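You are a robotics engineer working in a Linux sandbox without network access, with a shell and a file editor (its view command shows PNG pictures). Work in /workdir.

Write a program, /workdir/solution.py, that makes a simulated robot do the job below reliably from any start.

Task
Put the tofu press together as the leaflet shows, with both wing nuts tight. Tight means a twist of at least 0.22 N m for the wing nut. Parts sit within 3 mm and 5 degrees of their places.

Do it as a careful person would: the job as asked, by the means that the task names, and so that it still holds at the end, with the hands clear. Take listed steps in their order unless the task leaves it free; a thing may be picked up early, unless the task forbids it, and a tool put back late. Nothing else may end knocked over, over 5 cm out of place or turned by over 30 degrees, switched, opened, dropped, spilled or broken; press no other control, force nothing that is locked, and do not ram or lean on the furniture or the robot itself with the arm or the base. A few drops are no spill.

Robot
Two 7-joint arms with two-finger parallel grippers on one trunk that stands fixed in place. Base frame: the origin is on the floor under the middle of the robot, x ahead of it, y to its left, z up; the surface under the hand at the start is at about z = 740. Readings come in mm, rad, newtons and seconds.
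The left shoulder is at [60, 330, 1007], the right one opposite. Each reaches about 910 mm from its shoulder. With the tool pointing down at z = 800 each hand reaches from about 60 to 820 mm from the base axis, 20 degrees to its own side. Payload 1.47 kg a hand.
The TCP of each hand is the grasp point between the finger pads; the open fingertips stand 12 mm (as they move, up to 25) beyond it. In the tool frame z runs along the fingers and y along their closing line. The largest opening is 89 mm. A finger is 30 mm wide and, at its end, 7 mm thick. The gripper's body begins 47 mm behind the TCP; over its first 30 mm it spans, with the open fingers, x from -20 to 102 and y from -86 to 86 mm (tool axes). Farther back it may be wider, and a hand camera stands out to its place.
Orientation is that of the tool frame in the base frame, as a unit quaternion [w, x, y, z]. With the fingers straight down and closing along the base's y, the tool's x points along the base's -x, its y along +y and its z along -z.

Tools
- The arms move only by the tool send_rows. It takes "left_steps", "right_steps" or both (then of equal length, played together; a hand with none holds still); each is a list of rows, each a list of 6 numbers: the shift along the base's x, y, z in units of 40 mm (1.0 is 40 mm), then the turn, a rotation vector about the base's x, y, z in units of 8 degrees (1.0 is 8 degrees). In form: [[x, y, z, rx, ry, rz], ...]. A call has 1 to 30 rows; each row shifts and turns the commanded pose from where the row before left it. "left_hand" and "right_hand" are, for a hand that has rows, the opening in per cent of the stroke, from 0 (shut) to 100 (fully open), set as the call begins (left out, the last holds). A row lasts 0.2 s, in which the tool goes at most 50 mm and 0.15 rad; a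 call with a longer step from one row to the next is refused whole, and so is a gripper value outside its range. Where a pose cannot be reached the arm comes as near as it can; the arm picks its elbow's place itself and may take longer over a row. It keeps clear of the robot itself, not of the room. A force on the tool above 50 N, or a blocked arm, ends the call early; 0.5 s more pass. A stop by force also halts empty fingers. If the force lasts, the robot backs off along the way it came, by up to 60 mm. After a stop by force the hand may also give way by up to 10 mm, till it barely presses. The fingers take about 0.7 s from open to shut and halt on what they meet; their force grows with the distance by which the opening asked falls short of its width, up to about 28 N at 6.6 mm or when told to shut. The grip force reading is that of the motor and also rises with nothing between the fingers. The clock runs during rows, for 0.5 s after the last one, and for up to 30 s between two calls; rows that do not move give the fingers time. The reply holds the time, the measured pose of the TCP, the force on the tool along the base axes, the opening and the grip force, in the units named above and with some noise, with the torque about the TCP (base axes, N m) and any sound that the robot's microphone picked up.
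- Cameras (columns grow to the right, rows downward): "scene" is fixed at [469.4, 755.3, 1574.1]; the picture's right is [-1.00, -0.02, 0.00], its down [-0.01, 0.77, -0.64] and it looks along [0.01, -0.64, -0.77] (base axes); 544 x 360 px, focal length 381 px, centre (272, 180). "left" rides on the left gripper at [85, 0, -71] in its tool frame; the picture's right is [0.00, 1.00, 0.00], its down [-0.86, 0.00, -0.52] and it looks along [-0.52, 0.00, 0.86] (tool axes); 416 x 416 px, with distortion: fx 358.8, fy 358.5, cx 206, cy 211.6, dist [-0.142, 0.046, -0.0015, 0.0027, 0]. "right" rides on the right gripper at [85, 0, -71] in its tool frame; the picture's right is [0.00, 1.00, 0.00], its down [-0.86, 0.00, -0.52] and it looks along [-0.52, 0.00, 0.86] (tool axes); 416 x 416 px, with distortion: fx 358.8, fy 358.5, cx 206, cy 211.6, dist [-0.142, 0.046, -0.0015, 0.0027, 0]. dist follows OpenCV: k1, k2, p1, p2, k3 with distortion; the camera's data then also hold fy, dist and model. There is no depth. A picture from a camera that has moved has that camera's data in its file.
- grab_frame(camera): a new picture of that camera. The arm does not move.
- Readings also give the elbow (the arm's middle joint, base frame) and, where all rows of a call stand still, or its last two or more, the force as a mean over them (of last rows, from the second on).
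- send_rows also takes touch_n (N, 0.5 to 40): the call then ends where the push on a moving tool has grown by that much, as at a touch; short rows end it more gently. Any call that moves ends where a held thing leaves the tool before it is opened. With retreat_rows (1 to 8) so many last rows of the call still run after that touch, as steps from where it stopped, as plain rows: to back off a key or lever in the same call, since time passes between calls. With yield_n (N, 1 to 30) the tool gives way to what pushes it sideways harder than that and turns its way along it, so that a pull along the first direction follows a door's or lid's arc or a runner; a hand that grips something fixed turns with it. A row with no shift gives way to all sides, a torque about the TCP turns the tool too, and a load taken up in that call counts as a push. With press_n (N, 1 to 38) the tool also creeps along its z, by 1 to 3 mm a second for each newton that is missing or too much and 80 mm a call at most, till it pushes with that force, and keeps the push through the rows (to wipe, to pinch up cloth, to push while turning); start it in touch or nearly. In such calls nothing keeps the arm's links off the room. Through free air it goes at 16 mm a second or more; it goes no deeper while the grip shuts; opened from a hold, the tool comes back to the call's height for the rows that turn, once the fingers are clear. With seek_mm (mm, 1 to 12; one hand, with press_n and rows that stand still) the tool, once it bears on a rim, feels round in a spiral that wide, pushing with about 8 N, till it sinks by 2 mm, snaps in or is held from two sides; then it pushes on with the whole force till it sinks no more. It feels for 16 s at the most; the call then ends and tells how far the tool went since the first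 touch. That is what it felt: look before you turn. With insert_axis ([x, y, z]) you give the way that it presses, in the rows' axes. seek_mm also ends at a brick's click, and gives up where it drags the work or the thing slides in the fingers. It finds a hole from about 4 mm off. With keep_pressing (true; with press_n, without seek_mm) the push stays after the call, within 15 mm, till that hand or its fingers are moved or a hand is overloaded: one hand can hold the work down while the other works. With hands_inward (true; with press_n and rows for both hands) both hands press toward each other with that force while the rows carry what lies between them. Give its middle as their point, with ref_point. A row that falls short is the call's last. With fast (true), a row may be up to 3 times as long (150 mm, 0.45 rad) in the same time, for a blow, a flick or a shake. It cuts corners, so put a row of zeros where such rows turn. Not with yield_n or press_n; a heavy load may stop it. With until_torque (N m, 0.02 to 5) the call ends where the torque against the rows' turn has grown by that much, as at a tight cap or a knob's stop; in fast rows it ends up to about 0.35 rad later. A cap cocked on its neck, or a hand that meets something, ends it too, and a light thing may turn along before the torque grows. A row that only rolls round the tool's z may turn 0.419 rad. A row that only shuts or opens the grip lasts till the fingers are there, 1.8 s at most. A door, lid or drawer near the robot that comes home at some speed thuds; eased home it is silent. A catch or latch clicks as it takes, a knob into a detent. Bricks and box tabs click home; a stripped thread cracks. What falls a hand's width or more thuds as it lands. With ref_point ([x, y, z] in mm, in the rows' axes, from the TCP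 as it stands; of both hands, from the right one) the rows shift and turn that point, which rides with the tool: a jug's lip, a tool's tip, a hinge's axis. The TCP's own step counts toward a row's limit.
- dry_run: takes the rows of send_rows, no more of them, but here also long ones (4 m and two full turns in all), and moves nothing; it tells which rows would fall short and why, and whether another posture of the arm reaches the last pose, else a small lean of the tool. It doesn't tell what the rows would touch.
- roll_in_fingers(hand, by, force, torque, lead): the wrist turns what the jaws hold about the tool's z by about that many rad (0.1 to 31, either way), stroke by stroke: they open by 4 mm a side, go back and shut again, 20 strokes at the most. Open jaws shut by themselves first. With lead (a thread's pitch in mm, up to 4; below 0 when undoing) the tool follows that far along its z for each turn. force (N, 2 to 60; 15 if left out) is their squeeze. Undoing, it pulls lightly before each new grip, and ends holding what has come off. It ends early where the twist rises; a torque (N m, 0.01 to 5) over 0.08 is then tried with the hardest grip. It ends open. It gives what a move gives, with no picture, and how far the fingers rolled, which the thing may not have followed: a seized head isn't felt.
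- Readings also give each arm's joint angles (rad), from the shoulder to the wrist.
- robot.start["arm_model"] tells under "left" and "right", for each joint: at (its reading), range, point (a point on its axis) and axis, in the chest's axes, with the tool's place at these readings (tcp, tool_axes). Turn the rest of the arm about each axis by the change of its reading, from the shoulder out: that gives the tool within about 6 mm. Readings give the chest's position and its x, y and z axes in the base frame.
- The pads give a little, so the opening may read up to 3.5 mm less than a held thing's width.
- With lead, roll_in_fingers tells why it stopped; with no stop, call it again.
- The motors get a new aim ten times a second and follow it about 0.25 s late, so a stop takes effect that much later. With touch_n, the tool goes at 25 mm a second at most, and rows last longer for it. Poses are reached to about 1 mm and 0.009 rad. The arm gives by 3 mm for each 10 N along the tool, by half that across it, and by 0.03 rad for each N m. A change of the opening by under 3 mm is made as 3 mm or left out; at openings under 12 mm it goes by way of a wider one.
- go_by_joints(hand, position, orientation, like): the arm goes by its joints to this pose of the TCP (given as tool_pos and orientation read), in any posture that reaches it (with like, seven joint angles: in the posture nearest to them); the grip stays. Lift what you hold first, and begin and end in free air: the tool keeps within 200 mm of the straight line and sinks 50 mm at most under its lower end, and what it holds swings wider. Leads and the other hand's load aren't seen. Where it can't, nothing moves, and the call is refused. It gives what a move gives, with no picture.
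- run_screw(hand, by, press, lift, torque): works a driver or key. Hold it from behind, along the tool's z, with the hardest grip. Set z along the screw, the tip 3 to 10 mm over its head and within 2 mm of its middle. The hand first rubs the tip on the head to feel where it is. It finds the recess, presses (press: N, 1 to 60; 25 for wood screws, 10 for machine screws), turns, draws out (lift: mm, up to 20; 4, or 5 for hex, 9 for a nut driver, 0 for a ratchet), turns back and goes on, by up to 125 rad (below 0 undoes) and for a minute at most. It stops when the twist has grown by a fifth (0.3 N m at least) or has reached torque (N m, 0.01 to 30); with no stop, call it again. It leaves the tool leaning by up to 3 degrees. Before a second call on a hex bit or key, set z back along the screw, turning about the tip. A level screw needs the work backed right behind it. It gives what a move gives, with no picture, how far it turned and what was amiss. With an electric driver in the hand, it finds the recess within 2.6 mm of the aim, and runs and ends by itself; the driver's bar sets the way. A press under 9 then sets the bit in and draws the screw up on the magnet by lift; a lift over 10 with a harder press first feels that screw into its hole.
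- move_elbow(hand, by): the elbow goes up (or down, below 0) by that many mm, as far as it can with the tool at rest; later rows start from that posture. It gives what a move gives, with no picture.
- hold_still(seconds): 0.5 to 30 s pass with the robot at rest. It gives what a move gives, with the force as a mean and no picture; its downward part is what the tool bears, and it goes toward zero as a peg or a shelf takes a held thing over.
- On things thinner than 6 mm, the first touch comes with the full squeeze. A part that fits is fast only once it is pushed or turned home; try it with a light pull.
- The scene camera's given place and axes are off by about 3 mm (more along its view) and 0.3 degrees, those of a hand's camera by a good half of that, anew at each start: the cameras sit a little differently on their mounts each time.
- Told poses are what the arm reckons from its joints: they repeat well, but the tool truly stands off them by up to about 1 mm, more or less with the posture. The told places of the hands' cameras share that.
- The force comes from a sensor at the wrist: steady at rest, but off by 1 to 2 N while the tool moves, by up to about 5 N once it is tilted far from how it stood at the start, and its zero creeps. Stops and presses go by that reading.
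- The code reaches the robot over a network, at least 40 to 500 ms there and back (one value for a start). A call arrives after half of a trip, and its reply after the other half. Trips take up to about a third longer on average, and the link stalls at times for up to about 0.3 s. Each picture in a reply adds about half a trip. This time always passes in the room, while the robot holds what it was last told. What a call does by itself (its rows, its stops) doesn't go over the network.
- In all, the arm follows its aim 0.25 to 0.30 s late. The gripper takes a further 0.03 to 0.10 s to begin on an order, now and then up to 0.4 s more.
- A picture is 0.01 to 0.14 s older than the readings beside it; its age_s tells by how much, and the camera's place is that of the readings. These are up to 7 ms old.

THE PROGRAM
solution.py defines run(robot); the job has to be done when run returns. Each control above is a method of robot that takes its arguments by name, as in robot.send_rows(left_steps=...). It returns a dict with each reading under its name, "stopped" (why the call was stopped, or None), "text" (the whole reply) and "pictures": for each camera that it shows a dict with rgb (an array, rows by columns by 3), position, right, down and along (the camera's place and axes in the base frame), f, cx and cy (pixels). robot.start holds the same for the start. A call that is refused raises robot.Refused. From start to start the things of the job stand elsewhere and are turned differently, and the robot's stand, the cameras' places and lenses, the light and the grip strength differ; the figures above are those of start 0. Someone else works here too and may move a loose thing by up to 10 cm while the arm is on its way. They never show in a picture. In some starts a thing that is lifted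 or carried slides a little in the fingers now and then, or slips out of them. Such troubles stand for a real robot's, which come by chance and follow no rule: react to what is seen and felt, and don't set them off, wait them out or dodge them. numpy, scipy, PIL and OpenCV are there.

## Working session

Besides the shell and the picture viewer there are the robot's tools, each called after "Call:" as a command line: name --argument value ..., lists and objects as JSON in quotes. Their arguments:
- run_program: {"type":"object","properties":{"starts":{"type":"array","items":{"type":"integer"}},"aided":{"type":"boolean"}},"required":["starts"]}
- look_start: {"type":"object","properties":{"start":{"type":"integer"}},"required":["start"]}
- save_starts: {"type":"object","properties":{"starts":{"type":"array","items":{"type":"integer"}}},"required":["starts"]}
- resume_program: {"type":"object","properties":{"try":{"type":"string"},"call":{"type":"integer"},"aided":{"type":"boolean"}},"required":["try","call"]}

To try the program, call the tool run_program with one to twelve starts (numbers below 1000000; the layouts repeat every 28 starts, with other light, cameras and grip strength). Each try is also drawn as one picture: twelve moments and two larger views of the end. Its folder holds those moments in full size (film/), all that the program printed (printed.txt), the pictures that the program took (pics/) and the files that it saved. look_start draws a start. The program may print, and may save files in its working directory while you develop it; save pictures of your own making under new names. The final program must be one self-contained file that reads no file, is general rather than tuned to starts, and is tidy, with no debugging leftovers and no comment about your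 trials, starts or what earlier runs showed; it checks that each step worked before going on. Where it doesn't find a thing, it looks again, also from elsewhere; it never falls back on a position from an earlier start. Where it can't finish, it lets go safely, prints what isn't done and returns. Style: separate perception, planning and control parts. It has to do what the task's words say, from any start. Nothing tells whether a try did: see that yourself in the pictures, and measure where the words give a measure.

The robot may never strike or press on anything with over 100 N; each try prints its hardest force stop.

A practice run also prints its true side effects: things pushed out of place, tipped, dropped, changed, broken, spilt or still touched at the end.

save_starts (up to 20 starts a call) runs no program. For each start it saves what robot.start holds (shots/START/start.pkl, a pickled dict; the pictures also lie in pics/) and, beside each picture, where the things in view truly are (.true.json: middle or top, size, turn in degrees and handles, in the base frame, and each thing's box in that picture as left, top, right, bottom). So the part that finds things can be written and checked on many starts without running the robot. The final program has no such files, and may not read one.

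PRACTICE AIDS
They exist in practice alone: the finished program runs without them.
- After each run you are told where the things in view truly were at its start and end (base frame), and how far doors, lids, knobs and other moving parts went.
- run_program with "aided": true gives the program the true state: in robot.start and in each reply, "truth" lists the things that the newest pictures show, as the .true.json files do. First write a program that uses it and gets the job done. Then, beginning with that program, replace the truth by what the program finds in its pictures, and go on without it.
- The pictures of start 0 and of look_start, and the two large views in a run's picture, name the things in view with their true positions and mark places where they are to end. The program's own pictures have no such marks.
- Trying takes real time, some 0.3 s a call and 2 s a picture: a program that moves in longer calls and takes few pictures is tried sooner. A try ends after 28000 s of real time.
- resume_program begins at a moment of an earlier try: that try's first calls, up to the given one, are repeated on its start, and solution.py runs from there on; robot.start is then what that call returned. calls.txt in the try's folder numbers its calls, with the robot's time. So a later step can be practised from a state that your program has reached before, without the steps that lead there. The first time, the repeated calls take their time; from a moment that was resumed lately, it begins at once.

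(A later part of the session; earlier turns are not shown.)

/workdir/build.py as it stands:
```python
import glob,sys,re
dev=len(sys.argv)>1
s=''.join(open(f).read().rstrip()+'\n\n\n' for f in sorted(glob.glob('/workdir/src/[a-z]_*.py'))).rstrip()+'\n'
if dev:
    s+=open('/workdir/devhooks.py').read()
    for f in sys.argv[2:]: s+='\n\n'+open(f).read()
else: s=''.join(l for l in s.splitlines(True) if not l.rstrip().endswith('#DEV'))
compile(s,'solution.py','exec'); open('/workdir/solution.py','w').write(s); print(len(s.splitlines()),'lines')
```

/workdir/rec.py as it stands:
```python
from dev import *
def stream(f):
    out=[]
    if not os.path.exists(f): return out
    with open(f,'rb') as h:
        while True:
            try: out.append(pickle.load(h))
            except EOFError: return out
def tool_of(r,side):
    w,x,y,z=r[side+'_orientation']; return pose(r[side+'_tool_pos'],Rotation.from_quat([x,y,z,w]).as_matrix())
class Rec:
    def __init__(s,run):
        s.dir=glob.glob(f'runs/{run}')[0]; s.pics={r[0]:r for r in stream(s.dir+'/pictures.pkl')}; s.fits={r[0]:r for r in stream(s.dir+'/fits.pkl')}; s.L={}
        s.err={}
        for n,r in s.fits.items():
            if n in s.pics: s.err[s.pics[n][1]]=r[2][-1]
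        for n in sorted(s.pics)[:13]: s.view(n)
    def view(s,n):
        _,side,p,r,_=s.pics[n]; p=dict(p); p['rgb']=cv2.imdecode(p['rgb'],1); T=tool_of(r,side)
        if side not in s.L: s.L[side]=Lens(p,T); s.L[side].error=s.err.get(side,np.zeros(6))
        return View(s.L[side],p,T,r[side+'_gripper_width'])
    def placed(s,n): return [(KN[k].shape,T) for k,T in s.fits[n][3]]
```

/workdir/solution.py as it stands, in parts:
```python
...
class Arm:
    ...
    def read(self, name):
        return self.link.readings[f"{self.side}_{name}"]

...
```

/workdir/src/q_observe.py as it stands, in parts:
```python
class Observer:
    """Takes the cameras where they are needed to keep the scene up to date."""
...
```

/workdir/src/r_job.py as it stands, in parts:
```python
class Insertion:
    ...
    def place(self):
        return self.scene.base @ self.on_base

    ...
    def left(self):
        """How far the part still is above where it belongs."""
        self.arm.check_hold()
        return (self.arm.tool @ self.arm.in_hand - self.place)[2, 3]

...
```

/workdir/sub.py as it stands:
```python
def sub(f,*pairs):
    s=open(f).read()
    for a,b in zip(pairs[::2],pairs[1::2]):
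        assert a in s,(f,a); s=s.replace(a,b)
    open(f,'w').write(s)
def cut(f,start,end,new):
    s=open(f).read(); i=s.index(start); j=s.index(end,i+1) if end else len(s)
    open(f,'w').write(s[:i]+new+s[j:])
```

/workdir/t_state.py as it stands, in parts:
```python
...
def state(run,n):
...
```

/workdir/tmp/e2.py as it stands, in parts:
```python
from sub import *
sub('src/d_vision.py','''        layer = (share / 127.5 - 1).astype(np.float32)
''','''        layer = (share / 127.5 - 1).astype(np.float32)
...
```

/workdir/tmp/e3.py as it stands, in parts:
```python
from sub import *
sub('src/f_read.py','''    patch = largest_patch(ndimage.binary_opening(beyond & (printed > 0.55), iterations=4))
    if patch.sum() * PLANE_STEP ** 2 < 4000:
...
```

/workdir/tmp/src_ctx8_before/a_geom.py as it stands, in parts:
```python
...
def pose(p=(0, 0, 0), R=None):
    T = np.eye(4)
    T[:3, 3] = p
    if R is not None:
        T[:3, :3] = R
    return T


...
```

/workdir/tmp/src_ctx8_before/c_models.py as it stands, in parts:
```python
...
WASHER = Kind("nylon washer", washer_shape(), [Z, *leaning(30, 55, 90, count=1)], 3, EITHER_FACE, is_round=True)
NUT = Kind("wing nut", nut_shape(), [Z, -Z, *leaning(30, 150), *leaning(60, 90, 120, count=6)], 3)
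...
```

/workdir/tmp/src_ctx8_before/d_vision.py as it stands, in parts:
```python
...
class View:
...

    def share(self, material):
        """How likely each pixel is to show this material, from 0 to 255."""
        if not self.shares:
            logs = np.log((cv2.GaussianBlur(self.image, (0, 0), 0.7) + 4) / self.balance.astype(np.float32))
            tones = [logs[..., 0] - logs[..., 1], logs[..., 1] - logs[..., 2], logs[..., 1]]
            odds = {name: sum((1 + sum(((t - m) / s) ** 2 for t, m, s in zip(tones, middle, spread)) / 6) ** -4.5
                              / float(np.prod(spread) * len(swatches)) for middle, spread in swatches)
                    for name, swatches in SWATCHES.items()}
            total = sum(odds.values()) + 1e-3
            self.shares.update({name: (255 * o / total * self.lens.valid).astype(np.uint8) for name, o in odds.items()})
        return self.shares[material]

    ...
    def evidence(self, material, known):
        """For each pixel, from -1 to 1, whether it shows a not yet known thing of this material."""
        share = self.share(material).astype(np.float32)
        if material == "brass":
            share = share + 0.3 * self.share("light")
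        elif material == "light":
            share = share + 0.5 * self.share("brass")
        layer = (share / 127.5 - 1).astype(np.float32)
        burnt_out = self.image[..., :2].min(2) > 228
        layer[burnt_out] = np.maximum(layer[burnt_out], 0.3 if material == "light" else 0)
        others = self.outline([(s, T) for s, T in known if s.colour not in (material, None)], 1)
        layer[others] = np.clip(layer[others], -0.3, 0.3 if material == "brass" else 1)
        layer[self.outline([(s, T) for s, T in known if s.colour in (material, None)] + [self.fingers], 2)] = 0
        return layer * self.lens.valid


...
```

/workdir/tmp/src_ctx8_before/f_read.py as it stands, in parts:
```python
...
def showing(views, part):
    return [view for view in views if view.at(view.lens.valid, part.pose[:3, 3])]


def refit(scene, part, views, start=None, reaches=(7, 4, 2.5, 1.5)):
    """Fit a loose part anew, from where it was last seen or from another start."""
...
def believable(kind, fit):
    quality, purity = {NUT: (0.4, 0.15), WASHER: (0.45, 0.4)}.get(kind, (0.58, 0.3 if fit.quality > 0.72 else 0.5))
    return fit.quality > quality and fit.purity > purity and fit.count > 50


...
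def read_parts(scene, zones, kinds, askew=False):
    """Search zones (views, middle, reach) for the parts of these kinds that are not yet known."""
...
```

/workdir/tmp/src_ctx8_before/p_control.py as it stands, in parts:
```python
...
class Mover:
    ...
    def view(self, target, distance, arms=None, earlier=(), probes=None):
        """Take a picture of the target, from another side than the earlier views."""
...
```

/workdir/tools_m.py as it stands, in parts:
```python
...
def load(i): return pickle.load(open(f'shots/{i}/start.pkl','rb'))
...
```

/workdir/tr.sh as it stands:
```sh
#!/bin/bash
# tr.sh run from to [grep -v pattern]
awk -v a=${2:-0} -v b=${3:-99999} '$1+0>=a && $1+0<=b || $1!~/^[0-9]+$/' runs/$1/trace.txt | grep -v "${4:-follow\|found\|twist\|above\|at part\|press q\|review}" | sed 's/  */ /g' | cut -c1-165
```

```bash
cd /workdir && grep -h "confirm\|SEAT\|DOWN" runs/02[456]_*/trace.txt | grep -A1 "washer\|nut" | grep -v "^--" | cut -c1-170
```

```text
364 nylon washer SEAT left cost 11.4 [414.2 195.5 743.3] tilt 0.01 lean 0.01 0.07 w 24.5 skew 0 firm True to [600.6 274.8 879.2] 0.07
368    confirm [0.2 -1.8 -0.1 -0.0 0.0 -1.7] q 0.66 p 0.67 n 65
390 nylon washer SEAT left cost 12.9 [463.4 -12.5 757.1] tilt 0.04 lean 0.04 0.06 w 24.5 skew 0 firm True to [600.9 24.7 879.6] 0.06
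395    confirm [0.3 -2.3 0.0 0.0 0.0 -0.4] q 0.72 p 0.67 n 66
433 wing nut SEAT left cost 7.6 [505.6 -148.8 764.2] tilt 0.07 lean 0.07 0.08 w 15.5 skew 0 firm True to [600.9 274.7 894.2] 0.08
439    confirm [0.2 -2.1 -0.0 -0.0 -0.1 -0.0] q 0.69 p 0.66 n 164
504 wing nut DOWN left cost 70.1 [444.3 91.7 761.2] tilt 90.2 lean 1.6 60.2 w 41 skew 0 firm True to [525.8 -61.3 766.4] 30.0
507    confirm [0.1 -1.9 -0.8 -0.3 -0.2 0.0] q 0.65 p 0.55 n 203
539 wing nut SEAT right cost 8.7 [521.8 -66.9 764.2] tilt 0.11 lean 0.11 0.10 w 15.5 skew 0 firm True to [600.4 24.5 894.2] 0.10
541    confirm [0.0 -0.2 -0.0 -0.1 -0.0 0.0] q 0.76 p 0.62 n 159
288 nylon washer SEAT left cost 12.4 [530.0 246.3 757.4] tilt 0.02 lean 0.02 0.07 w 24.5 skew 0 firm True to [649.7 125.6 879.2] 0.07
290    confirm [0.2 -0.1 0.0 0.0 -0.0 1.2] q 0.75 p 0.66 n 65
308 nylon washer SEAT right cost 13.9 [454.6 145.4 743.3] tilt 0.04 lean 0.04 0.07 w 24.5 skew 0 firm True to [649.6 -124.0 879.6] 0.07
312    confirm [-1.2 -0.3 0.1 0.0 -0.0 -0.6] q 0.71 p 0.69 n 66
351 wing nut SEAT right cost 6.3 [554.6 -299.7 764.7] tilt 0.04 lean 0.04 0.02 w 15.5 skew 0 firm True to [649.1 -123.9 894.8] 0.02
353    confirm [-0.2 -0.2 -0.3 0.1 -0.0 -0.1] q 0.71 p 0.66 n 159
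414 wing nut DOWN left cost 90.9 [472.7 7.8 749.3] tilt 85.5 lean 0.00 22.4 w 30.0 skew 0 firm False to [575.1 300.3 761.2] 85.0
418    confirm [1.1 1.4 0.4 3.0 6.4 -0.5] q 0.28 p 0.39 n 155
434 wing nut DOWN left cost 101.7 [471.8 13.4 746.3] tilt 117.0 lean 0.00 32.0 w 18.0 skew 0 firm False to [575.1 300.3 764.8] 85.0
436    confirm [-0.3 0.0 -0.2 -0.7 0.9 0.3] q 0.66 p 0.67 n 176
460 wing nut DOWN left cost 65.5 [583.0 306.1 760.2] tilt 117.9 lean 0.02 32.9 w 41 skew 0 firm True to [575.1 300.3 761.2] 85.0
462    confirm [-0.1 -0.3 0.0 -0.1 4.6 -1.5] q 0.61 p 0.69 n 134
490 wing nut DOWN left cost 61.6 [578.2 302.1 761.2] tilt 90.7 lean 1.6 60.7 w 41 skew 0 firm True to [575.1 300.3 766.6] 30.0
492    confirm [-0.0 0.4 -0.6 0.3 -0.9 -0.7] q 0.64 p 0.80 n 203
524 wing nut SEAT left cost 10.9 [575.7 295.5 764.4] tilt 0.07 lean 0.07 0.04 w 15.5 skew 0 firm True to [649.1 126.1 894.6] 0.04
526    confirm [0.2 0.0 -0.0 0.0 -0.1 0.1] q 0.72 p 0.64 n 159
438 nylon washer SEAT left cost 10.8 [394.2 209.1 757.0] tilt 0.03 lean 0.03 0.04 w 24.5 skew 0 firm True to [500.6 175.4 879.8] 0.04
442    confirm [0.0 0.5 -0.0 -0.0 0.0 1.7] q 0.74 p 0.65 n 65
463 nylon washer SEAT right cost 13.0 [606.6 -43.0 756.7] tilt 0.03 lean 0.03 0.02 w 24.5 skew 0 firm True to [501.0 -74.5 879.5] 0.02
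467    confirm [0.0 -0.2 0.3 0.0 -0.0 0.5] q 0.73 p 0.68 n 66
504 wing nut SEAT right cost 5.4 [404.0 -249.9 764.0] tilt 0.10 lean 0.10 0.01 w 15.5 skew 0 firm True to [499.8 -75.2 894.2] 0.01
507    confirm [0.0 -0.5 0.0 -0.0 -0.2 -0.0] q 0.75 p 0.67 n 164
577 wing nut DOWN right cost 77.3 [426.1 -323.3 761.1] tilt 89.4 lean 1.6 59.4 w 41 skew 0 firm True to [424.8 -159.7 766.2] 30.0
580    confirm [0.1 0.0 -0.7 -1.8 -0.9 -1.1] q 0.66 p 0.76 n 202
610 wing nut SEAT left cost 6.3 [420.1 -154.9 764.0] tilt 0.06 lean 0.06 0.02 w 15.5 skew 0 firm True to [499.4 175.1 894.0] 0.02
615    confirm [2.0 0.4 -0.0 -0.0 0.1 -0.1] q 0.71 p 0.32 n 159
298 nylon washer SEAT left cost 13.2 [497.9 -105.0 758.0] tilt 0.03 lean 0.03 0.05 w 24.5 skew 0 firm True to [599.8 123.9 879.6] 0.05
302    confirm [-0.8 -0.7 -0.1 0.0 -0.0 -0.7] q 0.73 p 0.66 n 65
323 nylon washer DOWN left cost 63.4 [431.7 270.2 751.2] tilt 90.3 lean 35.7 9.0 w 24.5 skew 0 firm True to [526.0 299.5 765.2] 135.0
327    confirm [0.6 0.0 0.8 1.8 6.7 0.2] q 0.67 p 0.00 n 44
339 nylon washer DOWN left cost 68.9 [431.4 270.0 751.6] tilt 89.6 lean 4.2 45.0 w 24.5 skew 0 firm True to [526.0 299.5 768.4] 45.0
341    confirm [0.2 -0.0 0.6 -2.7 2.3 0.0] q 0.66 p 0.40 n 60
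363 nylon washer SEAT left cost 25.7 [525.5 303.9 757.9] tilt 0.03 lean 18.0 18.0 w 24.5 skew 0 firm True to [600.6 -126.1 879.8] 0.05
365    confirm [0.2 -0.6 0.0 0.0 0.0 0.6] q 0.72 p 0.68 n 63
404 wing nut SEAT right cost 5.9 [505.9 -299.9 765.0] tilt 0.08 lean 0.08 0.10 w 15.5 skew 0 firm True to [600.5 -125.9 894.4] 0.10
406    confirm [-0.2 -0.2 -0.1 -0.0 -0.1 -0.0] q 0.62 p 0.65 n 159
473 wing nut DOWN right cost 95.7 [488.0 -236.4 761.8] tilt 90.1 lean 1.6 60.1 w 41 skew 0 firm True to [526.0 299.5 767.2] 30.0
476    confirm [0.8 0.8 -0.4 -0.3 -1.8 -1.1] q 0.66 p 0.76 n 202
511 wing nut SEAT left cost 6.2 [525.3 297.1 764.8] tilt 0.09 lean 0.09 0.05 w 15.5 skew 0 firm True to [601.3 124.6 895.4] 0.05
513    confirm [-0.3 -0.5 0.1 0.1 -0.1 0.0] q 0.72 p 0.65 n 159
344 nylon washer SEAT left cost 10.9 [269.5 -29.7 742.9] tilt 0.02 lean 0.02 0.01 w 24.5 skew 0 firm True to [449.3 275.4 878.9] 0.01
348    confirm [-0.2 1.3 0.1 -0.0 0.0 0.1] q 0.62 p 0.55 n 65
370 nylon washer SEAT right cost 25.9 [281.7 187.0 751.3] tilt 48.3 lean 12.3 35.9 w 24.5 skew 0 firm True to [450.0 25.7 879.0] 0.06
375    confirm [0.3 -0.3 -0.0 -1.3 -2.0 -1.9] q 0.71 p 0.62 n 52
409 wing nut SEAT right cost 5.2 [354.5 -150.6 764.2] tilt 0.05 lean 0.05 0.08 w 15.5 skew 0 firm True to [449.9 24.7 894.2] 0.08
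412    confirm [-0.0 -0.1 -0.3 0.0 -0.0 -0.3] q 0.71 p 0.63 n 159
481 wing nut DOWN right cost 73.3 [344.9 60.7 761.3] tilt 90.1 lean 1.0 15.8 w 22 skew 0 firm True to [419.5 -89.7 762.4] 85.0
485    confirm [0.7 -0.2 -1.1 -0.3 -0.7 0.0] q 0.70 p 0.69 n 151
508 wing nut DOWN left cost 75.5 [420.5 -90.8 761.2] tilt 90.6 lean 1.6 60.6 w 41 skew 0 firm True to [419.5 -89.7 766.2] 30.0
514    confirm [-0.5 0.7 -1.0 -0.8 0.1 0.7] q 0.60 p 0.79 n 203
545 wing nut SEAT left cost 8.0 [416.4 -85.2 764.1] tilt 0.02 lean 0.02 0.03 w 15.5 skew 0 firm True to [449.6 275.7 894.0] 0.03
548    confirm [0.2 0.3 -0.2 0.0 -0.0 0.2] q 0.74 p 0.66 n 159
289 nylon washer SEAT left cost 11.4 [486.5 431.5 757.4] tilt 0.05 lean 0.05 0.07 w 24.5 skew 0 firm True to [601.4 224.6 879.5] 0.07
291    confirm [-0.3 0.0 -0.1 -0.0 -0.0 1.7] q 0.72 p 0.71 n 65
313 nylon washer SEAT right cost 12.9 [531.0 -101.9 757.1] tilt 0.03 lean 0.03 0.10 w 24.5 skew 0 firm True to [600.8 -25.5 879.8] 0.10
318    confirm [0.2 -0.1 0.1 -0.0 -0.0 1.0] q 0.74 p 0.71 n 65
351 wing nut SEAT right cost 6.5 [505.0 -199.8 764.1] tilt 0.02 lean 0.02 0.06 w 15.5 skew 0 firm True to [600.2 -24.3 894.5] 0.06
354    confirm [-0.4 -0.3 0.1 0.0 -0.0 0.0] q 0.73 p 0.65 n 159
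426 wing nut DOWN right cost 101.4 [427.8 -111.6 748.8] tilt 139.7 lean 0.00 4.7 w 40.0 skew 0 firm False to [525.6 -110.6 763.7] 135.0
429    confirm [-0.8 -0.1 -0.8 0.6 0.2 0.2] q 0.64 p 0.47 n 186
454 wing nut DOWN right cost 87.4 [523.0 -98.0 763.8] tilt 179.9 lean 20.0 24.9 w 40.0 skew 0 firm False to [525.6 -110.6 762.8] 135.0
456    confirm [0.0 -0.1 -0.2 -0.0 -0.1 -0.0] q 0.63 p 0.55 n 194
478 wing nut DOWN left cost 70.6 [522.5 -105.0 760.8] tilt 90.4 lean 1.6 60.4 w 41 skew 0 firm True to [525.6 -110.6 766.5] 30.0
482    confirm [-0.0 -0.8 -0.2 1.1 -0.8 -0.5] q 0.57 p 0.80 n 202
511 wing nut SEAT left cost 7.6 [510.9 -124.8 764.1] tilt 0.11 lean 0.11 0.10 w 15.5 skew 0 firm True to [601.0 226.0 894.0] 0.10
515    confirm [1.1 -0.9 0.1 -0.1 0.0 0.0] q 0.73 p 0.51 n 159
```

```bash
cd /workdir && cat > tmp/s13.py <<'E'
from t_state import *
import sys
# quality of all parts in survey views of some runs, and a fresh search
for run in sys.argv[1:]:
    R=Rec(run)
    sts=[]
    with open(f'runs/{run}/states.pkl','rb') as f:
        while True:
            try: sts.append(pickle.load(f))
            except EOFError: break
    n0=sts[0]['n']
    sc,m=state(run,n0)
    ns=[n for n in sorted(R.pics) if n<=n0][:13]
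    V={n:R.view(n) for n in ns}
    for a in m.arms: R.L[a.side].error=a.lens.error
    for v in V.values(): v.place()
    side=[R.pics[n][1] for n in ns]
    right=[V[n] for n in ns[1:] if R.pics[n][1]=='right'][-6:]; left=[V[n] for n in ns[1:] if R.pics[n][1]=='left'][-6:]
    c=sc.base[:3,3]; old=sc.parts; sc.parts=[]; sc.racks=[]
    t0=time.process_time()
    read_parts(sc,[(right[-3:],c-300*Y,260),(left[-3:],c+300*Y,260),(right[-6:-3]+left[-6:-3],c,260)],Observer.SEARCH_ORDER)
    views=left+right
    s=''
    for p in sc.parts:
        F=refit(sc,p,showing(views,p) or views)
        d=min([np.linalg.norm(o.pose[:3,3]-F.pose[:3,3]) for o in old if o.kind is p.kind] or [999])
        s+=' %s %.1f/%.2f/%.2f'%(p.kind.name.split()[p.kind.name.endswith('wall')-1][:3],d,F.quality,F.purity)
    print(run,len(old),len(sc.parts),'%.0fs'%(time.process_time()-t0),s,flush=True)
E
cat t_state.py; PYTHONPATH=$PYTHONPATH:/workdir python tmp/s13.py 024_start117 025_start114 025_start139 026_start116 026_start121 026_start122 021_start7 2>&1 | grep -v found
```

```text
from rec import *
from types import SimpleNamespace
class FR:
    class Refused(Exception): pass
    def __init__(s,start): s.start=start
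def state(run,n):
    st=[s for s in stream(glob.glob('runs/'+run)[0]+'/states.pkl') if s['n']<=n][-1]
    def shapes(L):
        out=[]
        for fr,h,T in L:
            s=Shape(); s.frames,s.halves=fr,h; out.append((s,T))
        return out
    sc=Scene(); m=Mover(FR(st['start']),sc)
    sc.table_z,sc.base,sc.mat,sc.racks,sc.walls,sc.unexplored=st['table_z'],st['base'],st['mat'],shapes(st['racks']),shapes(st['walls']),[]
    for k,T,i,ob,ins in st['parts']:
        p=Part(KN[k],T); p.seat,p.on_base,p.inspected=None if i is None else SEATS[i],ob,ins; sc.parts.append(p)
    for a,(e,c) in zip(m.arms,st['lens']): a.lens.error,a.lens.mat_colour=e,c
    return sc,m
024_start117 13 13 32s  bar 2.0/0.87/0.75 pla 0.5/0.83/0.99 lon 2.1/0.78/0.84 lon 0.0/0.65/0.87 lid 0.0/0.79/0.88 lid 2.8/0.79/0.89 sho 2.6/0.86/0.78 sho 0.0/0.73/0.80 sho 2.6/0.68/0.68 was 2.3/0.68/0.77 was 0.8/0.64/0.69 nut 2.6/0.75/0.67 nut 1.2/0.66/0.82
025_start114 13 13 31s  bar 0.0/0.91/0.79 pla 0.0/0.76/0.98 lon 0.0/0.80/0.85 lon 0.0/0.76/0.90 lid 0.0/0.78/0.90 lid 0.0/0.74/0.91 sho 0.0/0.81/0.80 sho 0.0/0.79/0.84 sho 0.0/0.81/0.76 was 0.0/0.74/0.76 was 0.0/0.68/0.57 nut 0.0/0.73/0.66 nut 0.0/0.66/0.73
025_start139 13 12 30s  pla 1.0/0.91/0.97 lon 0.3/0.83/0.90 lon 0.8/0.84/0.83 lid 0.5/0.73/0.90 lid 0.2/0.77/0.90 sho 2.2/0.83/0.77 sho 0.3/0.80/0.83 sho 1.9/0.81/0.73 was 0.5/0.83/0.78 was 1.0/0.78/0.76 nut 0.1/0.77/0.67 nut 0.3/0.71/0.82
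026_start116 13 13 29s  bar 0.0/0.85/0.75 pla 0.0/0.85/0.99 lon 0.0/0.81/0.84 lon 0.0/0.78/0.89 lid 0.0/0.73/0.91 lid 0.0/0.63/0.88 sho 0.0/0.79/0.77 sho 0.0/0.78/0.80 sho 0.0/0.77/0.80 was 0.0/0.72/0.81 was 0.0/0.69/0.37 nut 0.0/0.64/0.62 nut 0.0/0.69/0.60
026_start121 13 12 28s  bar 0.4/0.89/0.83 pla 0.0/0.80/0.98 lon 0.0/0.81/0.83 lon 0.0/0.73/0.88 lid 0.0/0.62/0.88 lid 1.2/0.62/0.84 sho 0.0/0.67/0.79 sho 1.1/0.64/0.61 was 1.1/0.68/0.88 was 3.1/0.54/0.82 nut 0.9/0.62/0.41 nut 0.8/0.65/0.69
026_start122 13 13 26s  bar 0.0/0.88/0.81 pla 0.0/0.83/0.98 lon 0.0/0.76/0.84 lon 0.0/0.74/0.91 lid 0.0/0.76/0.89 lid 0.0/0.70/0.94 sho 0.0/0.78/0.82 sho 0.0/0.78/0.81 sho 0.0/0.83/0.80 was 0.0/0.78/0.78 was 0.0/0.76/0.82 nut 0.0/0.75/0.62 nut 0.0/0.73/0.62
021_start7 12 13 29s  bar 0.0/0.87/0.77 pla 0.0/0.81/0.99 lon 0.0/0.76/0.86 lon 0.0/0.73/0.92 lid 0.0/0.78/0.89 lid 0.0/0.78/0.85 sho 0.0/0.80/0.69 sho 0.0/0.78/0.83 sho 75.1/0.81/0.70 was 0.0/0.75/0.75 was 0.1/0.62/0.48 nut 0.0/0.75/0.18 nut 0.0/0.62/0.64
```

```bash
cd /workdir && python - <<'E'
from sub import *
sub('src/d_vision.py',
'''            self.shares.update({name: (255 * o / total * self.lens.valid).astype(np.uint8) for name, o in odds.items()})
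''','''            odds["light"] = np.maximum(odds["light"], 0.65 * self.glare() * total)
            self.shares.update({name: (255 * o / total * self.lens.valid).astype(np.uint8) for name, o in odds.items()})
''',
'''    def share(self, material):''','''    def glare(self):
        """How far each pixel is burnt out, from 0 to 1; light wood is the likeliest to be."""
        return np.clip((self.image[..., :2].min(2) - 218) / 18, 0, 1)

    def share(self, material):''',
'''        layer = (share / 127.5 - 1).astype(np.float32)
        burnt_out = self.image[..., :2].min(2) > 228
        layer[burnt_out] = np.maximum(layer[burnt_out], 0.3 if material == "light" else 0)
''','''        layer = np.maximum(share / 127.5, self.glare()).astype(np.float32) - 1
''')
sub('src/f_read.py',
'''    quality, purity = {NUT: (0.4, 0.15), WASHER: (0.45, 0.4)}.get(kind, (0.58, 0.3 if fit.quality > 0.72 else 0.5))
''','''    quality, purity = {NUT: (0.4, 0.15), WASHER: (0.45, 0.4)}.get(kind, (max(0.5, 0.8 - 0.4 * fit.purity), 0.3))
''')
E
cat dev.py | head -30; PYTHONPATH=$PYTHONPATH:/workdir python tmp/s13.py 024_start117 025_start114 025_start139 026_start116 026_start121 026_start122 021_start7 2>&1 | grep -v found
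```

```text
import glob,pickle,time,sys,json,os
for f in sorted(glob.glob('/workdir/src/[a-z]_*.py')): exec(compile(open(f).read(),f,'exec'))
exec(open('/workdir/devhooks.py').read())
VERB=bool(os.environ.get('D'))
def trace(*a):
    if VERB: print(*a)
def sketch(*a): pass
from tools_m import load,truth
np.set_printoptions(precision=1,suppress=True,linewidth=170)
KN={k.name:k for k in (BASE,PLATE,LONG_WALL,SHORT_WALL,LID,BAR,WASHER,NUT)}
024_start117 13 13 30s  bar 2.0/0.87/0.75 pla 0.5/0.83/0.99 lon 2.1/0.80/0.84 lon 0.0/0.72/0.87 lid 0.0/0.79/0.88 lid 2.7/0.80/0.89 sho 2.6/0.86/0.78 sho 0.0/0.79/0.80 sho 2.6/0.82/0.68 was 2.3/0.68/0.77 was 0.8/0.64/0.69 nut 2.6/0.75/0.67 nut 1.2/0.66/0.83
025_start114 13 13 29s  bar 0.0/0.91/0.79 pla 0.0/0.76/0.98 lon 0.0/0.80/0.85 lon 0.0/0.76/0.90 lid 0.0/0.78/0.90 lid 0.0/0.74/0.91 sho 0.0/0.82/0.80 sho 0.0/0.79/0.84 sho 0.0/0.81/0.76 was 0.0/0.74/0.76 was 0.0/0.68/0.57 nut 0.0/0.73/0.66 nut 0.0/0.66/0.73
025_start139 13 12 29s  pla 1.0/0.91/0.97 lon 0.3/0.83/0.90 lon 0.8/0.84/0.83 lid 0.5/0.73/0.90 lid 0.2/0.77/0.90 sho 2.2/0.83/0.77 sho 0.3/0.80/0.83 sho 1.9/0.81/0.73 was 0.5/0.83/0.78 was 1.0/0.78/0.76 nut 0.1/0.77/0.67 nut 0.3/0.71/0.82
026_start116 13 13 29s  bar 0.0/0.85/0.75 pla 0.0/0.85/0.99 lon 0.0/0.81/0.84 lon 0.0/0.79/0.89 lid 0.0/0.73/0.91 lid 0.0/0.63/0.88 sho 0.0/0.81/0.77 sho 0.0/0.78/0.80 sho 0.0/0.77/0.80 was 0.0/0.72/0.81 was 0.0/0.69/0.37 nut 0.0/0.64/0.59 nut 0.0/0.69/0.60
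026_start121 13 13 28s  bar 0.4/0.89/0.83 pla 0.0/0.80/0.98 lon 0.0/0.81/0.83 lon 0.0/0.73/0.88 lid 0.1/0.67/0.88 lid 1.1/0.66/0.85 sho 0.0/0.70/0.79 sho 1.1/0.66/0.61 sho 1.2/0.68/0.58 was 1.1/0.68/0.88 was 3.1/0.54/0.82 nut 0.9/0.62/0.41 nut 0.8/0.64/0.72
026_start122 13 13 27s  bar 0.0/0.88/0.81 pla 0.0/0.83/0.98 lon 0.0/0.76/0.83 lon 0.0/0.74/0.91 lid 0.0/0.76/0.89 lid 0.0/0.70/0.94 sho 0.0/0.78/0.82 sho 0.0/0.78/0.81 sho 0.0/0.83/0.80 was 0.0/0.78/0.78 was 0.0/0.76/0.82 nut 0.0/0.75/0.62 nut 0.0/0.73/0.63
021_start7 12 13 28s  bar 0.0/0.87/0.77 pla 0.0/0.81/0.99 lon 0.0/0.76/0.85 lon 0.0/0.73/0.92 lid 0.0/0.78/0.89 lid 0.0/0.78/0.85 sho 0.0/0.80/0.69 sho 0.0/0.78/0.83 sho 75.1/0.81/0.70 was 0.0/0.75/0.75 was 0.1/0.62/0.48 nut 0.0/0.75/0.18 nut 0.0/0.62/0.64
```

```bash
cd /workdir && timeout 570 python t_survey.py '*' 2>&1 | grep -v "base err" | cut -c1-260
```

```text
   13  bar 1.7/1/0.91 pla 1.7/1/0.72 lon 1.9/0/0.81 lon 2.0/0/0.78 lid 1.1/-0/0.73 lid 2.3/-0/0.71 sho 1.7/0/0.84 sho 1.7/0/0.79 sho 1.6/0/0.79 was 1.3/0/0.63 was 1.7/0/0.75 nut 1.2/2/0.64 nut 1.6/0/0.74
   12  bar 0.7/0/0.93 pla 0.8/0/0.79 lon 0.4/0/0.80 lon 0.7/0/0.80 lid 0.7/0/0.80 lid 1.4/0/0.75 sho 1.0/0/0.82 sho 1.3/0/0.78 sho 1.0/0/0.78 was 0.5/0/0.78 nut 1.1/-0/0.66 nut 1.0/0/0.75
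   13  bar 1.0/0/0.92 pla 1.4/0/0.88 lon 1.4/0/0.80 lon 1.4/0/0.79 lid 0.9/0/0.77 lid 0.9/0/0.73 sho 0.8/0/0.83 sho 0.8/0/0.80 sho 0.8/0/0.82 was 0.8/0/0.79 was 1.7/-1/0.65 nut 0.8/0/0.78 nut 1.1/0/0.68
   11  bar 1.1/0/0.93 pla 0.4/0/0.84 lon 0.6/0/0.85 lon 0.7/0/0.80 lid 1.0/0/0.77 lid 1.3/0/0.75 sho 1.3/0/0.81 sho 1.3/0/0.83 sho 1.4/0/0.81 nut 1.7/0/0.76 nut 1.6/-0/0.68
   13  bar 1.0/0/0.95 pla 1.3/0/0.87 lon 1.4/0/0.82 lon 1.4/0/0.80 lid 1.3/0/0.78 lid 0.4/-1/0.74 sho 1.2/0/0.84 sho 1.1/0/0.84 sho 1.1/0/0.83 was 1.1/0/0.80 was 1.7/0/0.80 nut 1.3/0/0.79 nut 1.2/1/0.82
   13  bar 1.1/0/0.91 pla 0.9/0/0.84 lon 0.9/0/0.79 lon 1.3/0/0.78 lid 0.9/0/0.79 lid 1.0/-1/0.72 sho 1.2/0/0.83 sho 1.2/0/0.79 sho 1.2/0/0.80 was 1.0/0/0.79 was 3.7/25/0.43 nut 1.3/0/0.74 nut 1.6/2/0.74
   13  bar 0.7/0/0.95 pla 1.0/1/0.84 lon 1.3/0/0.85 lon 1.2/0/0.86 lid 1.0/-1/0.76 lid 1.1/0/0.76 sho 1.2/0/0.87 sho 1.5/0/0.81 sho 1.0/0/0.81 was 0.7/0/0.82 was 0.3/2/0.78 nut 1.1/0/0.76 nut 2.0/2/0.68
   13  bar 0.4/0/0.95 pla 1.0/1/0.87 lon 0.8/0/0.84 lon 0.8/0/0.84 lid 1.0/0/0.80 lid 1.2/-0/0.72 sho 0.9/0/0.86 sho 0.6/0/0.86 sho 1.0/0/0.83 was 1.2/-0/0.76 was 0.8/0/0.76 nut 0.6/0/0.81 nut 0.6/-0/0.72
   13  bar 1.2/-0/0.90 pla 0.7/0/0.87 lon 0.8/0/0.84 lon 1.0/0/0.79 lid 0.9/0/0.74 lid 0.3/0/0.77 sho 0.5/0/0.81 sho 0.5/0/0.81 sho 0.5/0/0.83 was 0.7/0/0.82 was 0.9/0/0.80 nut 0.6/0/0.74 nut 1.0/-1/0.72
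```

```bash
cd /workdir && python build.py dev && python -c "import ast;ast.parse(open('solution.py').read())"
```

```text
2663 lines
```

Call:
run_program --starts '[119,132,113]'

```text
start 119: the program ran to its end; ended at 1993 s after 827 calls; force stops 0; side effects: none; picture: runs/027_start119/film.png
truly, at the start (base frame, mm): drain plate middle [455.0, 245.0, 765.0], turned -90.0 degrees; long wall middle [545.0, 245.0, 788.0], turned -90.0 degrees; long wall middle [625.0, 245.0, 788.0], turned -90.0 degrees; short wall middle [475.0, -295.0, 780.0], turned -90.0 degrees; short wall middle [550.0, -295.0, 780.0], turned -90.0 degrees; short wall middle [625.0, -295.0, 780.0], turned -90.0 degrees; pressing lid middle [421.0, -273.0, 791.0], turned -96.0 degrees; pressing lid middle [390.0, -454.0, 791.0], turned 151.0 degrees; press bar middle [625.0, -50.0, 763.0], turned -90.0 degrees; nylon washer middle [328.0, -248.0, 752.0], turned 99.0 degrees; nylon washer middle [667.0, -262.0, 752.0], turned -34.0 degrees; wing nut middle [322.0, -44.0, 747.0], turned -118.0 degrees; wing nut middle [405.0, -350.0, 765.0], turned -90.0 degrees; press base middle [500.0, -50.0, 823.0], turned -90.0 degrees; tofu press board middle [500.0, -50.0, 753.0], turned -90.0 degrees
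truly, at the end (base frame, mm): drain plate middle [497.0, -49.0, 780.0], turned 89.0 degrees; long wall middle [462.0, -48.0, 802.0], turned -91.0 degrees; long wall middle [532.0, -49.0, 802.0], turned -91.0 degrees; short wall middle [497.0, -48.0, 810.0], turned -1.0 degrees; short wall middle [498.0, 30.0, 810.0], turned 179.0 degrees; short wall middle [496.0, -126.0, 810.0], turned 0.0 degrees; pressing lid middle [496.0, -88.0, 821.0], turned -91.0 degrees; pressing lid middle [498.0, -10.0, 821.0], turned -91.0 degrees; press bar middle [497.0, -48.0, 867.0], turned -91.0 degrees; nylon washer middle [494.0, -173.0, 881.0], turned 139.0 degrees; nylon washer middle [498.0, 77.0, 879.0], turned 52.0 degrees; wing nut middle [499.0, 76.0, 894.0], turned 69.0 degrees; wing nut middle [495.0, -174.0, 896.0], turned -2.0 degrees
Trying again: the left hand was stopped 9 mm and 4 degrees from its aim.
Trying another viewpoint: the left hand was stopped 156 mm and 30 degrees from its aim.
Trying again: the fingers closed to 0 mm on the wing nut.
Trying again: the wing nut is not where it was.
The press is together and tight.

start 132: the program ran to its end; ended at 1621 s after 774 calls; force stops 0; side effects: none; picture: runs/027_start132/film.png
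truly, at the start (base frame, mm): drain plate middle [605.0, 295.0, 765.0], turned -90.0 degrees; long wall middle [695.0, 295.0, 788.0], turned -90.0 degrees; long wall middle [775.0, 295.0, 788.0], turned -90.0 degrees; short wall middle [625.0, -245.0, 780.0], turned -90.0 degrees; short wall middle [700.0, -245.0, 780.0], turned -90.0 degrees; short wall middle [775.0, -245.0, 780.0], turned -90.0 degrees; pressing lid middle [522.0, -389.0, 791.0], turned -85.0 degrees; pressing lid middle [773.0, -405.0, 791.0], turned -45.0 degrees; press bar middle [775.0, 0.0, 763.0], turned -90.0 degrees; nylon washer middle [476.0, 95.0, 744.0], turned -171.0 degrees; nylon washer middle [662.0, -215.0, 758.0], turned -114.0 degrees; wing nut middle [621.0, -347.0, 762.0], turned 117.0 degrees; wing nut middle [555.0, -300.0, 765.0], turned -90.0 degrees; press base middle [650.0, 0.0, 823.0], turned -90.0 degrees; tofu press board middle [650.0, 0.0, 753.0], turned -90.0 degrees
truly, at the end (base frame, mm): long wall middle [605.0, -1.0, 802.0], turned 94.0 degrees; long wall middle [674.0, 5.0, 802.0], turned -86.0 degrees; short wall middle [640.0, 2.0, 810.0], turned 4.0 degrees; short wall middle [634.0, 80.0, 810.0], turned -176.0 degrees; short wall middle [646.0, -76.0, 810.0], turned -176.0 degrees; pressing lid middle [643.0, -37.0, 821.0], turned 94.0 degrees; pressing lid middle [637.0, 41.0, 821.0], turned 94.0 degrees; press bar middle [641.0, 2.0, 867.0], turned -86.0 degrees; nylon washer middle [631.0, 127.0, 880.0], turned 149.0 degrees; nylon washer middle [650.0, -123.0, 880.0], turned 161.0 degrees; wing nut middle [575.0, -332.0, 765.0], turned -179.0 degrees; wing nut middle [649.0, -123.0, 896.0], turned 22.0 degrees
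Trying again: the long wall does not go in.
Giving up: a step failed again and again.
Not done: a wing nut is not in place; the wing nuts are not tight.

start 113: the program ran to its end; ended at 1854 s after 912 calls; force stops 0; side effects: none; picture: runs/027_start113/film.png
truly, at the start (base frame, mm): drain plate middle [405.0, 445.0, 765.0], turned -90.0 degrees; long wall middle [495.0, 445.0, 788.0], turned -90.0 degrees; long wall middle [575.0, 445.0, 788.0], turned -90.0 degrees; short wall middle [425.0, -95.0, 780.0], turned -90.0 degrees; short wall middle [500.0, -95.0, 780.0], turned -90.0 degrees; short wall middle [575.0, -95.0, 780.0], turned -90.0 degrees; pressing lid middle [333.0, -249.0, 791.0], turned -150.0 degrees; pressing lid middle [578.0, -242.0, 791.0], turned 50.0 degrees; press bar middle [575.0, 150.0, 763.0], turned -90.0 degrees; nylon washer middle [313.0, 419.0, 758.0], turned -109.0 degrees; nylon washer middle [344.0, 331.0, 758.0], turned 9.0 degrees; wing nut middle [439.0, -184.0, 762.0], turned 166.0 degrees; wing nut middle [355.0, -150.0, 765.0], turned -90.0 degrees; press base middle [450.0, 150.0, 823.0], turned -90.0 degrees; tofu press board middle [450.0, 150.0, 753.0], turned -90.0 degrees; tofu press leaflet middle [822.0, -118.0, 873.0], turned -90.0 degrees
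truly, at the end (base frame, mm): drain plate middle [452.0, 152.0, 780.0], turned 90.0 degrees; long wall middle [416.0, 153.0, 802.0], turned -90.0 degrees; long wall middle [486.0, 152.0, 802.0], turned -90.0 degrees; short wall middle [452.0, 152.0, 810.0], turned 0.0 degrees; short wall middle [451.0, 74.0, 810.0], turned 180.0 degrees; short wall middle [452.0, 230.0, 810.0], turned 180.0 degrees; pressing lid middle [452.0, 192.0, 821.0], turned 90.0 degrees; pressing lid middle [451.0, 113.0, 821.0], turned 90.0 degrees; press bar middle [452.0, 152.0, 867.0], turned -90.0 degrees; nylon washer middle [452.0, 277.0, 880.0], turned -72.0 degrees; nylon washer middle [451.0, 28.0, 879.0], turned -22.0 degrees; wing nut middle [452.0, 277.0, 895.0], turned 89.0 degrees; wing nut middle [450.0, 27.0, 894.0], turned 22.0 degrees; press base middle [451.0, 152.0, 823.0], turned -90.0 degrees; tofu press board middle [450.0, 150.0, 753.0], turned -90.0 degrees
Trying another viewpoint: no free way for the hand.
Trying again: the nylon washer has slipped out.
Trying again: the wing nut has slipped out.
Trying again: the wing nut has slipped out.
Trying again: the wing nut has slipped out.
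Trying again: the wing nut has slipped out.
The press is together and tight.
```

```bash
cd /workdir && ls runs | tail -4 && ./tr.sh 027_start132 0 2000 "found\|above\|review\|twist\|push\|confirm\|at part\|press q\|held q\|gripped\|False 0 False\| end \|seated\| left [0-9-]\|torque grew\|inspect\|turned\|pulled\|strayed" | cut -c1-220
```

```text
026_start122
027_start113
027_start119
027_start132
3 base ([648.8 0.7 775.3] 0.90 0.80 698)
29 bases [649.4 0.3 776.0] [650.2 -0.1 776.9] ([-1.5 1.4 0.5 0.0 0.0 -0.1] [-2.7 -0.7 2.3 -0.0 -0.0 0.0])
29 drain plate SEAT left cost 10.2 [604.9 294.5 765.7] tilt 0.73 lean 0.73 0.05 w 58 skew 0 firm True to [649.8 0.1 780.5] 0.05
51 long wall SEAT left cost 3.6 [695.1 294.6 788.5] tilt 0.23 lean 0.23 0.07 w 10 skew 0 firm True to [615.5 0.6 802.7] 0.07
65 slid q 0.49 390 [-0.2 -0.9 19.7 0.5 -1.5 -0.1]
137 TROUBLE the long wall does not go in
152 guess long wall [513.0 299.0 789.0] q 0.81 p 0.88 n 1026
158 long wall SEAT left cost 3.8 [512.8 298.7 788.6] tilt 0.16 lean 0.16 0.07 w 10 skew 0 firm True to [605.4 -0.6 802.5] 0.07
187 long wall SEAT left cost 26.6 [775.1 294.8 788.6] tilt 0.18 lean 15.6 15.1 w 10 skew 4 firm True to [675.1 4.9 802.5] 0.12
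217 short wall SEAT right cost 5.2 [624.4 -244.8 780.5] tilt 0.05 lean 0.05 0.05 w 10 skew 0 firm True to [640.2 2.6 810.8] 0.05
245 short wall SEAT right cost 18.8 [699.6 -244.9 780.6] tilt 0.13 lean 30.0 30.0 w 10 skew 0 firm True to [633.2 79.9 810.7] 0.03
259 slid q 0.61 225 [-9.4 -0.0 13.4 0.2 -4.3 -0.3]
270 short wall SEAT right cost 38.0 [774.6 -244.9 780.6] tilt 0.19 lean 15.5 15.0 w 10 skew -4 firm True to [644.7 -75.5 810.7] 0.09
295 pressing lid SEAT right cost 3.9 [521.4 -388.8 791.8] tilt 0.06 lean 0.06 0.11 w 20 skew 0 firm True to [641.9 -36.7 821.5] 0.11
323 pressing lid SEAT right cost 9.8 [772.3 -404.8 791.9] tilt 0.18 lean 15.1 14.9 w 20 skew 0 firm True to [636.4 41.5 821.5] 0.11
350 press bar SEAT left cost 43.5 [774.8 0.0 763.6] tilt 0.40 lean 16.0 15.1 w 30 skew -5 firm True to [639.3 2.4 867.4] 0.12
392 nylon washer SEAT right cost 13.7 [661.4 -214.7 758.5] tilt 0.03 lean 0.03 0.08 w 24.5 skew 0 firm True to [649.4 -122.3 880.6] 0.08
403 slid q 0.46 84 [0.1 0.2 -0.4 -0.0 2.7 0.4]
406 slid q 0.49 83 [-0.1 0.0 -0.4 -0.1 1.9 1.2]
416 nylon washer SEAT left cost 17.5 [475.3 95.4 744.4] tilt 0.03 lean 0.03 0.03 w 24.5 skew 0 firm True to [629.6 127.2 880.5] 0.03
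429 slid q 0.57 82 [0.0 -0.5 0.3 0.0 -2.2 0.8]
457 wing nut SEAT right cost 6.8 [554.4 -299.5 765.4] tilt 0.03 lean 0.03 0.04 w 15.5 skew 0 firm True to [648.9 -122.2 895.6] 0.04
529 wing nut DOWN right cost 89.3 [621.3 -348.8 762.3] tilt 90.4 lean 1.6 60.4 w 41 skew 0 firm True to [574.3 -330.2 767.7] 30.0
554 guess wing nut [572.0 -332.0 766.0] q 0.63 p 0.68 n 589
562 wing nut DOWN right cost 41.8 [572.3 -332.1 765.5] tilt 0.05 lean 0.05 0.00 w 42 skew 0 firm True to [574.3 -330.2 765.5] 0.00
578 guess wing nut [574.0 -331.0 765.0] q 0.85 p 0.83 n 613
585 wing nut DOWN right cost 43.7 [574.3 -330.3 765.4] tilt 0.09 lean 0.09 0.00 w 42 skew 0 firm True to [574.3 -330.2 765.5] 0.00
601 guess wing nut [574.0 -330.0 765.0] q 0.84 p 0.84 n 613
608 wing nut DOWN right cost 51.1 [573.8 -330.0 765.4] tilt 0.07 lean 20.1 20.0 w 42 skew 0 firm True to [574.3 -330.2 765.5] 0.00
625 guess wing nut [573.0 -329.0 765.0] q 0.80 p 0.79 n 568
632 wing nut DOWN right cost 52.6 [573.5 -329.3 765.4] tilt 0.05 lean 20.0 20.0 w 42 skew 0 firm True to [574.3 -330.2 765.5] 0.00
650 guess wing nut [574.0 -330.0 765.0] q 0.82 p 0.71 n 571
658 wing nut DOWN right cost 54.6 [574.3 -330.2 765.5] tilt 0.12 lean 20.1 20.0 w 42 skew 0 firm True to [574.3 -330.2 765.5] 0.00
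674 guess wing nut [574.0 -330.0 765.0] q 0.80 p 0.71 n 571
681 wing nut DOWN right cost 56.6 [574.2 -330.1 765.5] tilt 0.06 lean 20.0 20.0 w 42 skew 0 firm True to [574.3 -330.2 765.5] 0.00
698 guess wing nut [574.0 -331.0 765.0] q 0.82 p 0.79 n 568
706 wing nut DOWN right cost 62.9 [574.3 -330.5 765.5] tilt 0.13 lean 0.13 0.00 w 15.5 skew 0 firm True to [574.3 -330.2 765.5] 0.00
723 guess wing nut [574.0 -331.0 765.0] q 0.83 p 0.80 n 587
730 wing nut DOWN right cost 64.9 [573.9 -330.7 765.4] tilt 0.03 lean 0.03 0.00 w 15.5 skew 0 firm True to [574.3 -330.2 765.5] 0.00
746 guess wing nut [574.0 -330.0 765.0] q 0.83 p 0.80 n 587
753 wing nut DOWN right cost 72.7 [574.1 -329.4 765.4] tilt 0.06 lean 0.06 0.00 w 42 skew 0 firm True to [574.3 -330.2 765.5] 0.00
771 guess wing nut [574.0 -331.0 765.0] q 0.85 p 0.83 n 613
```

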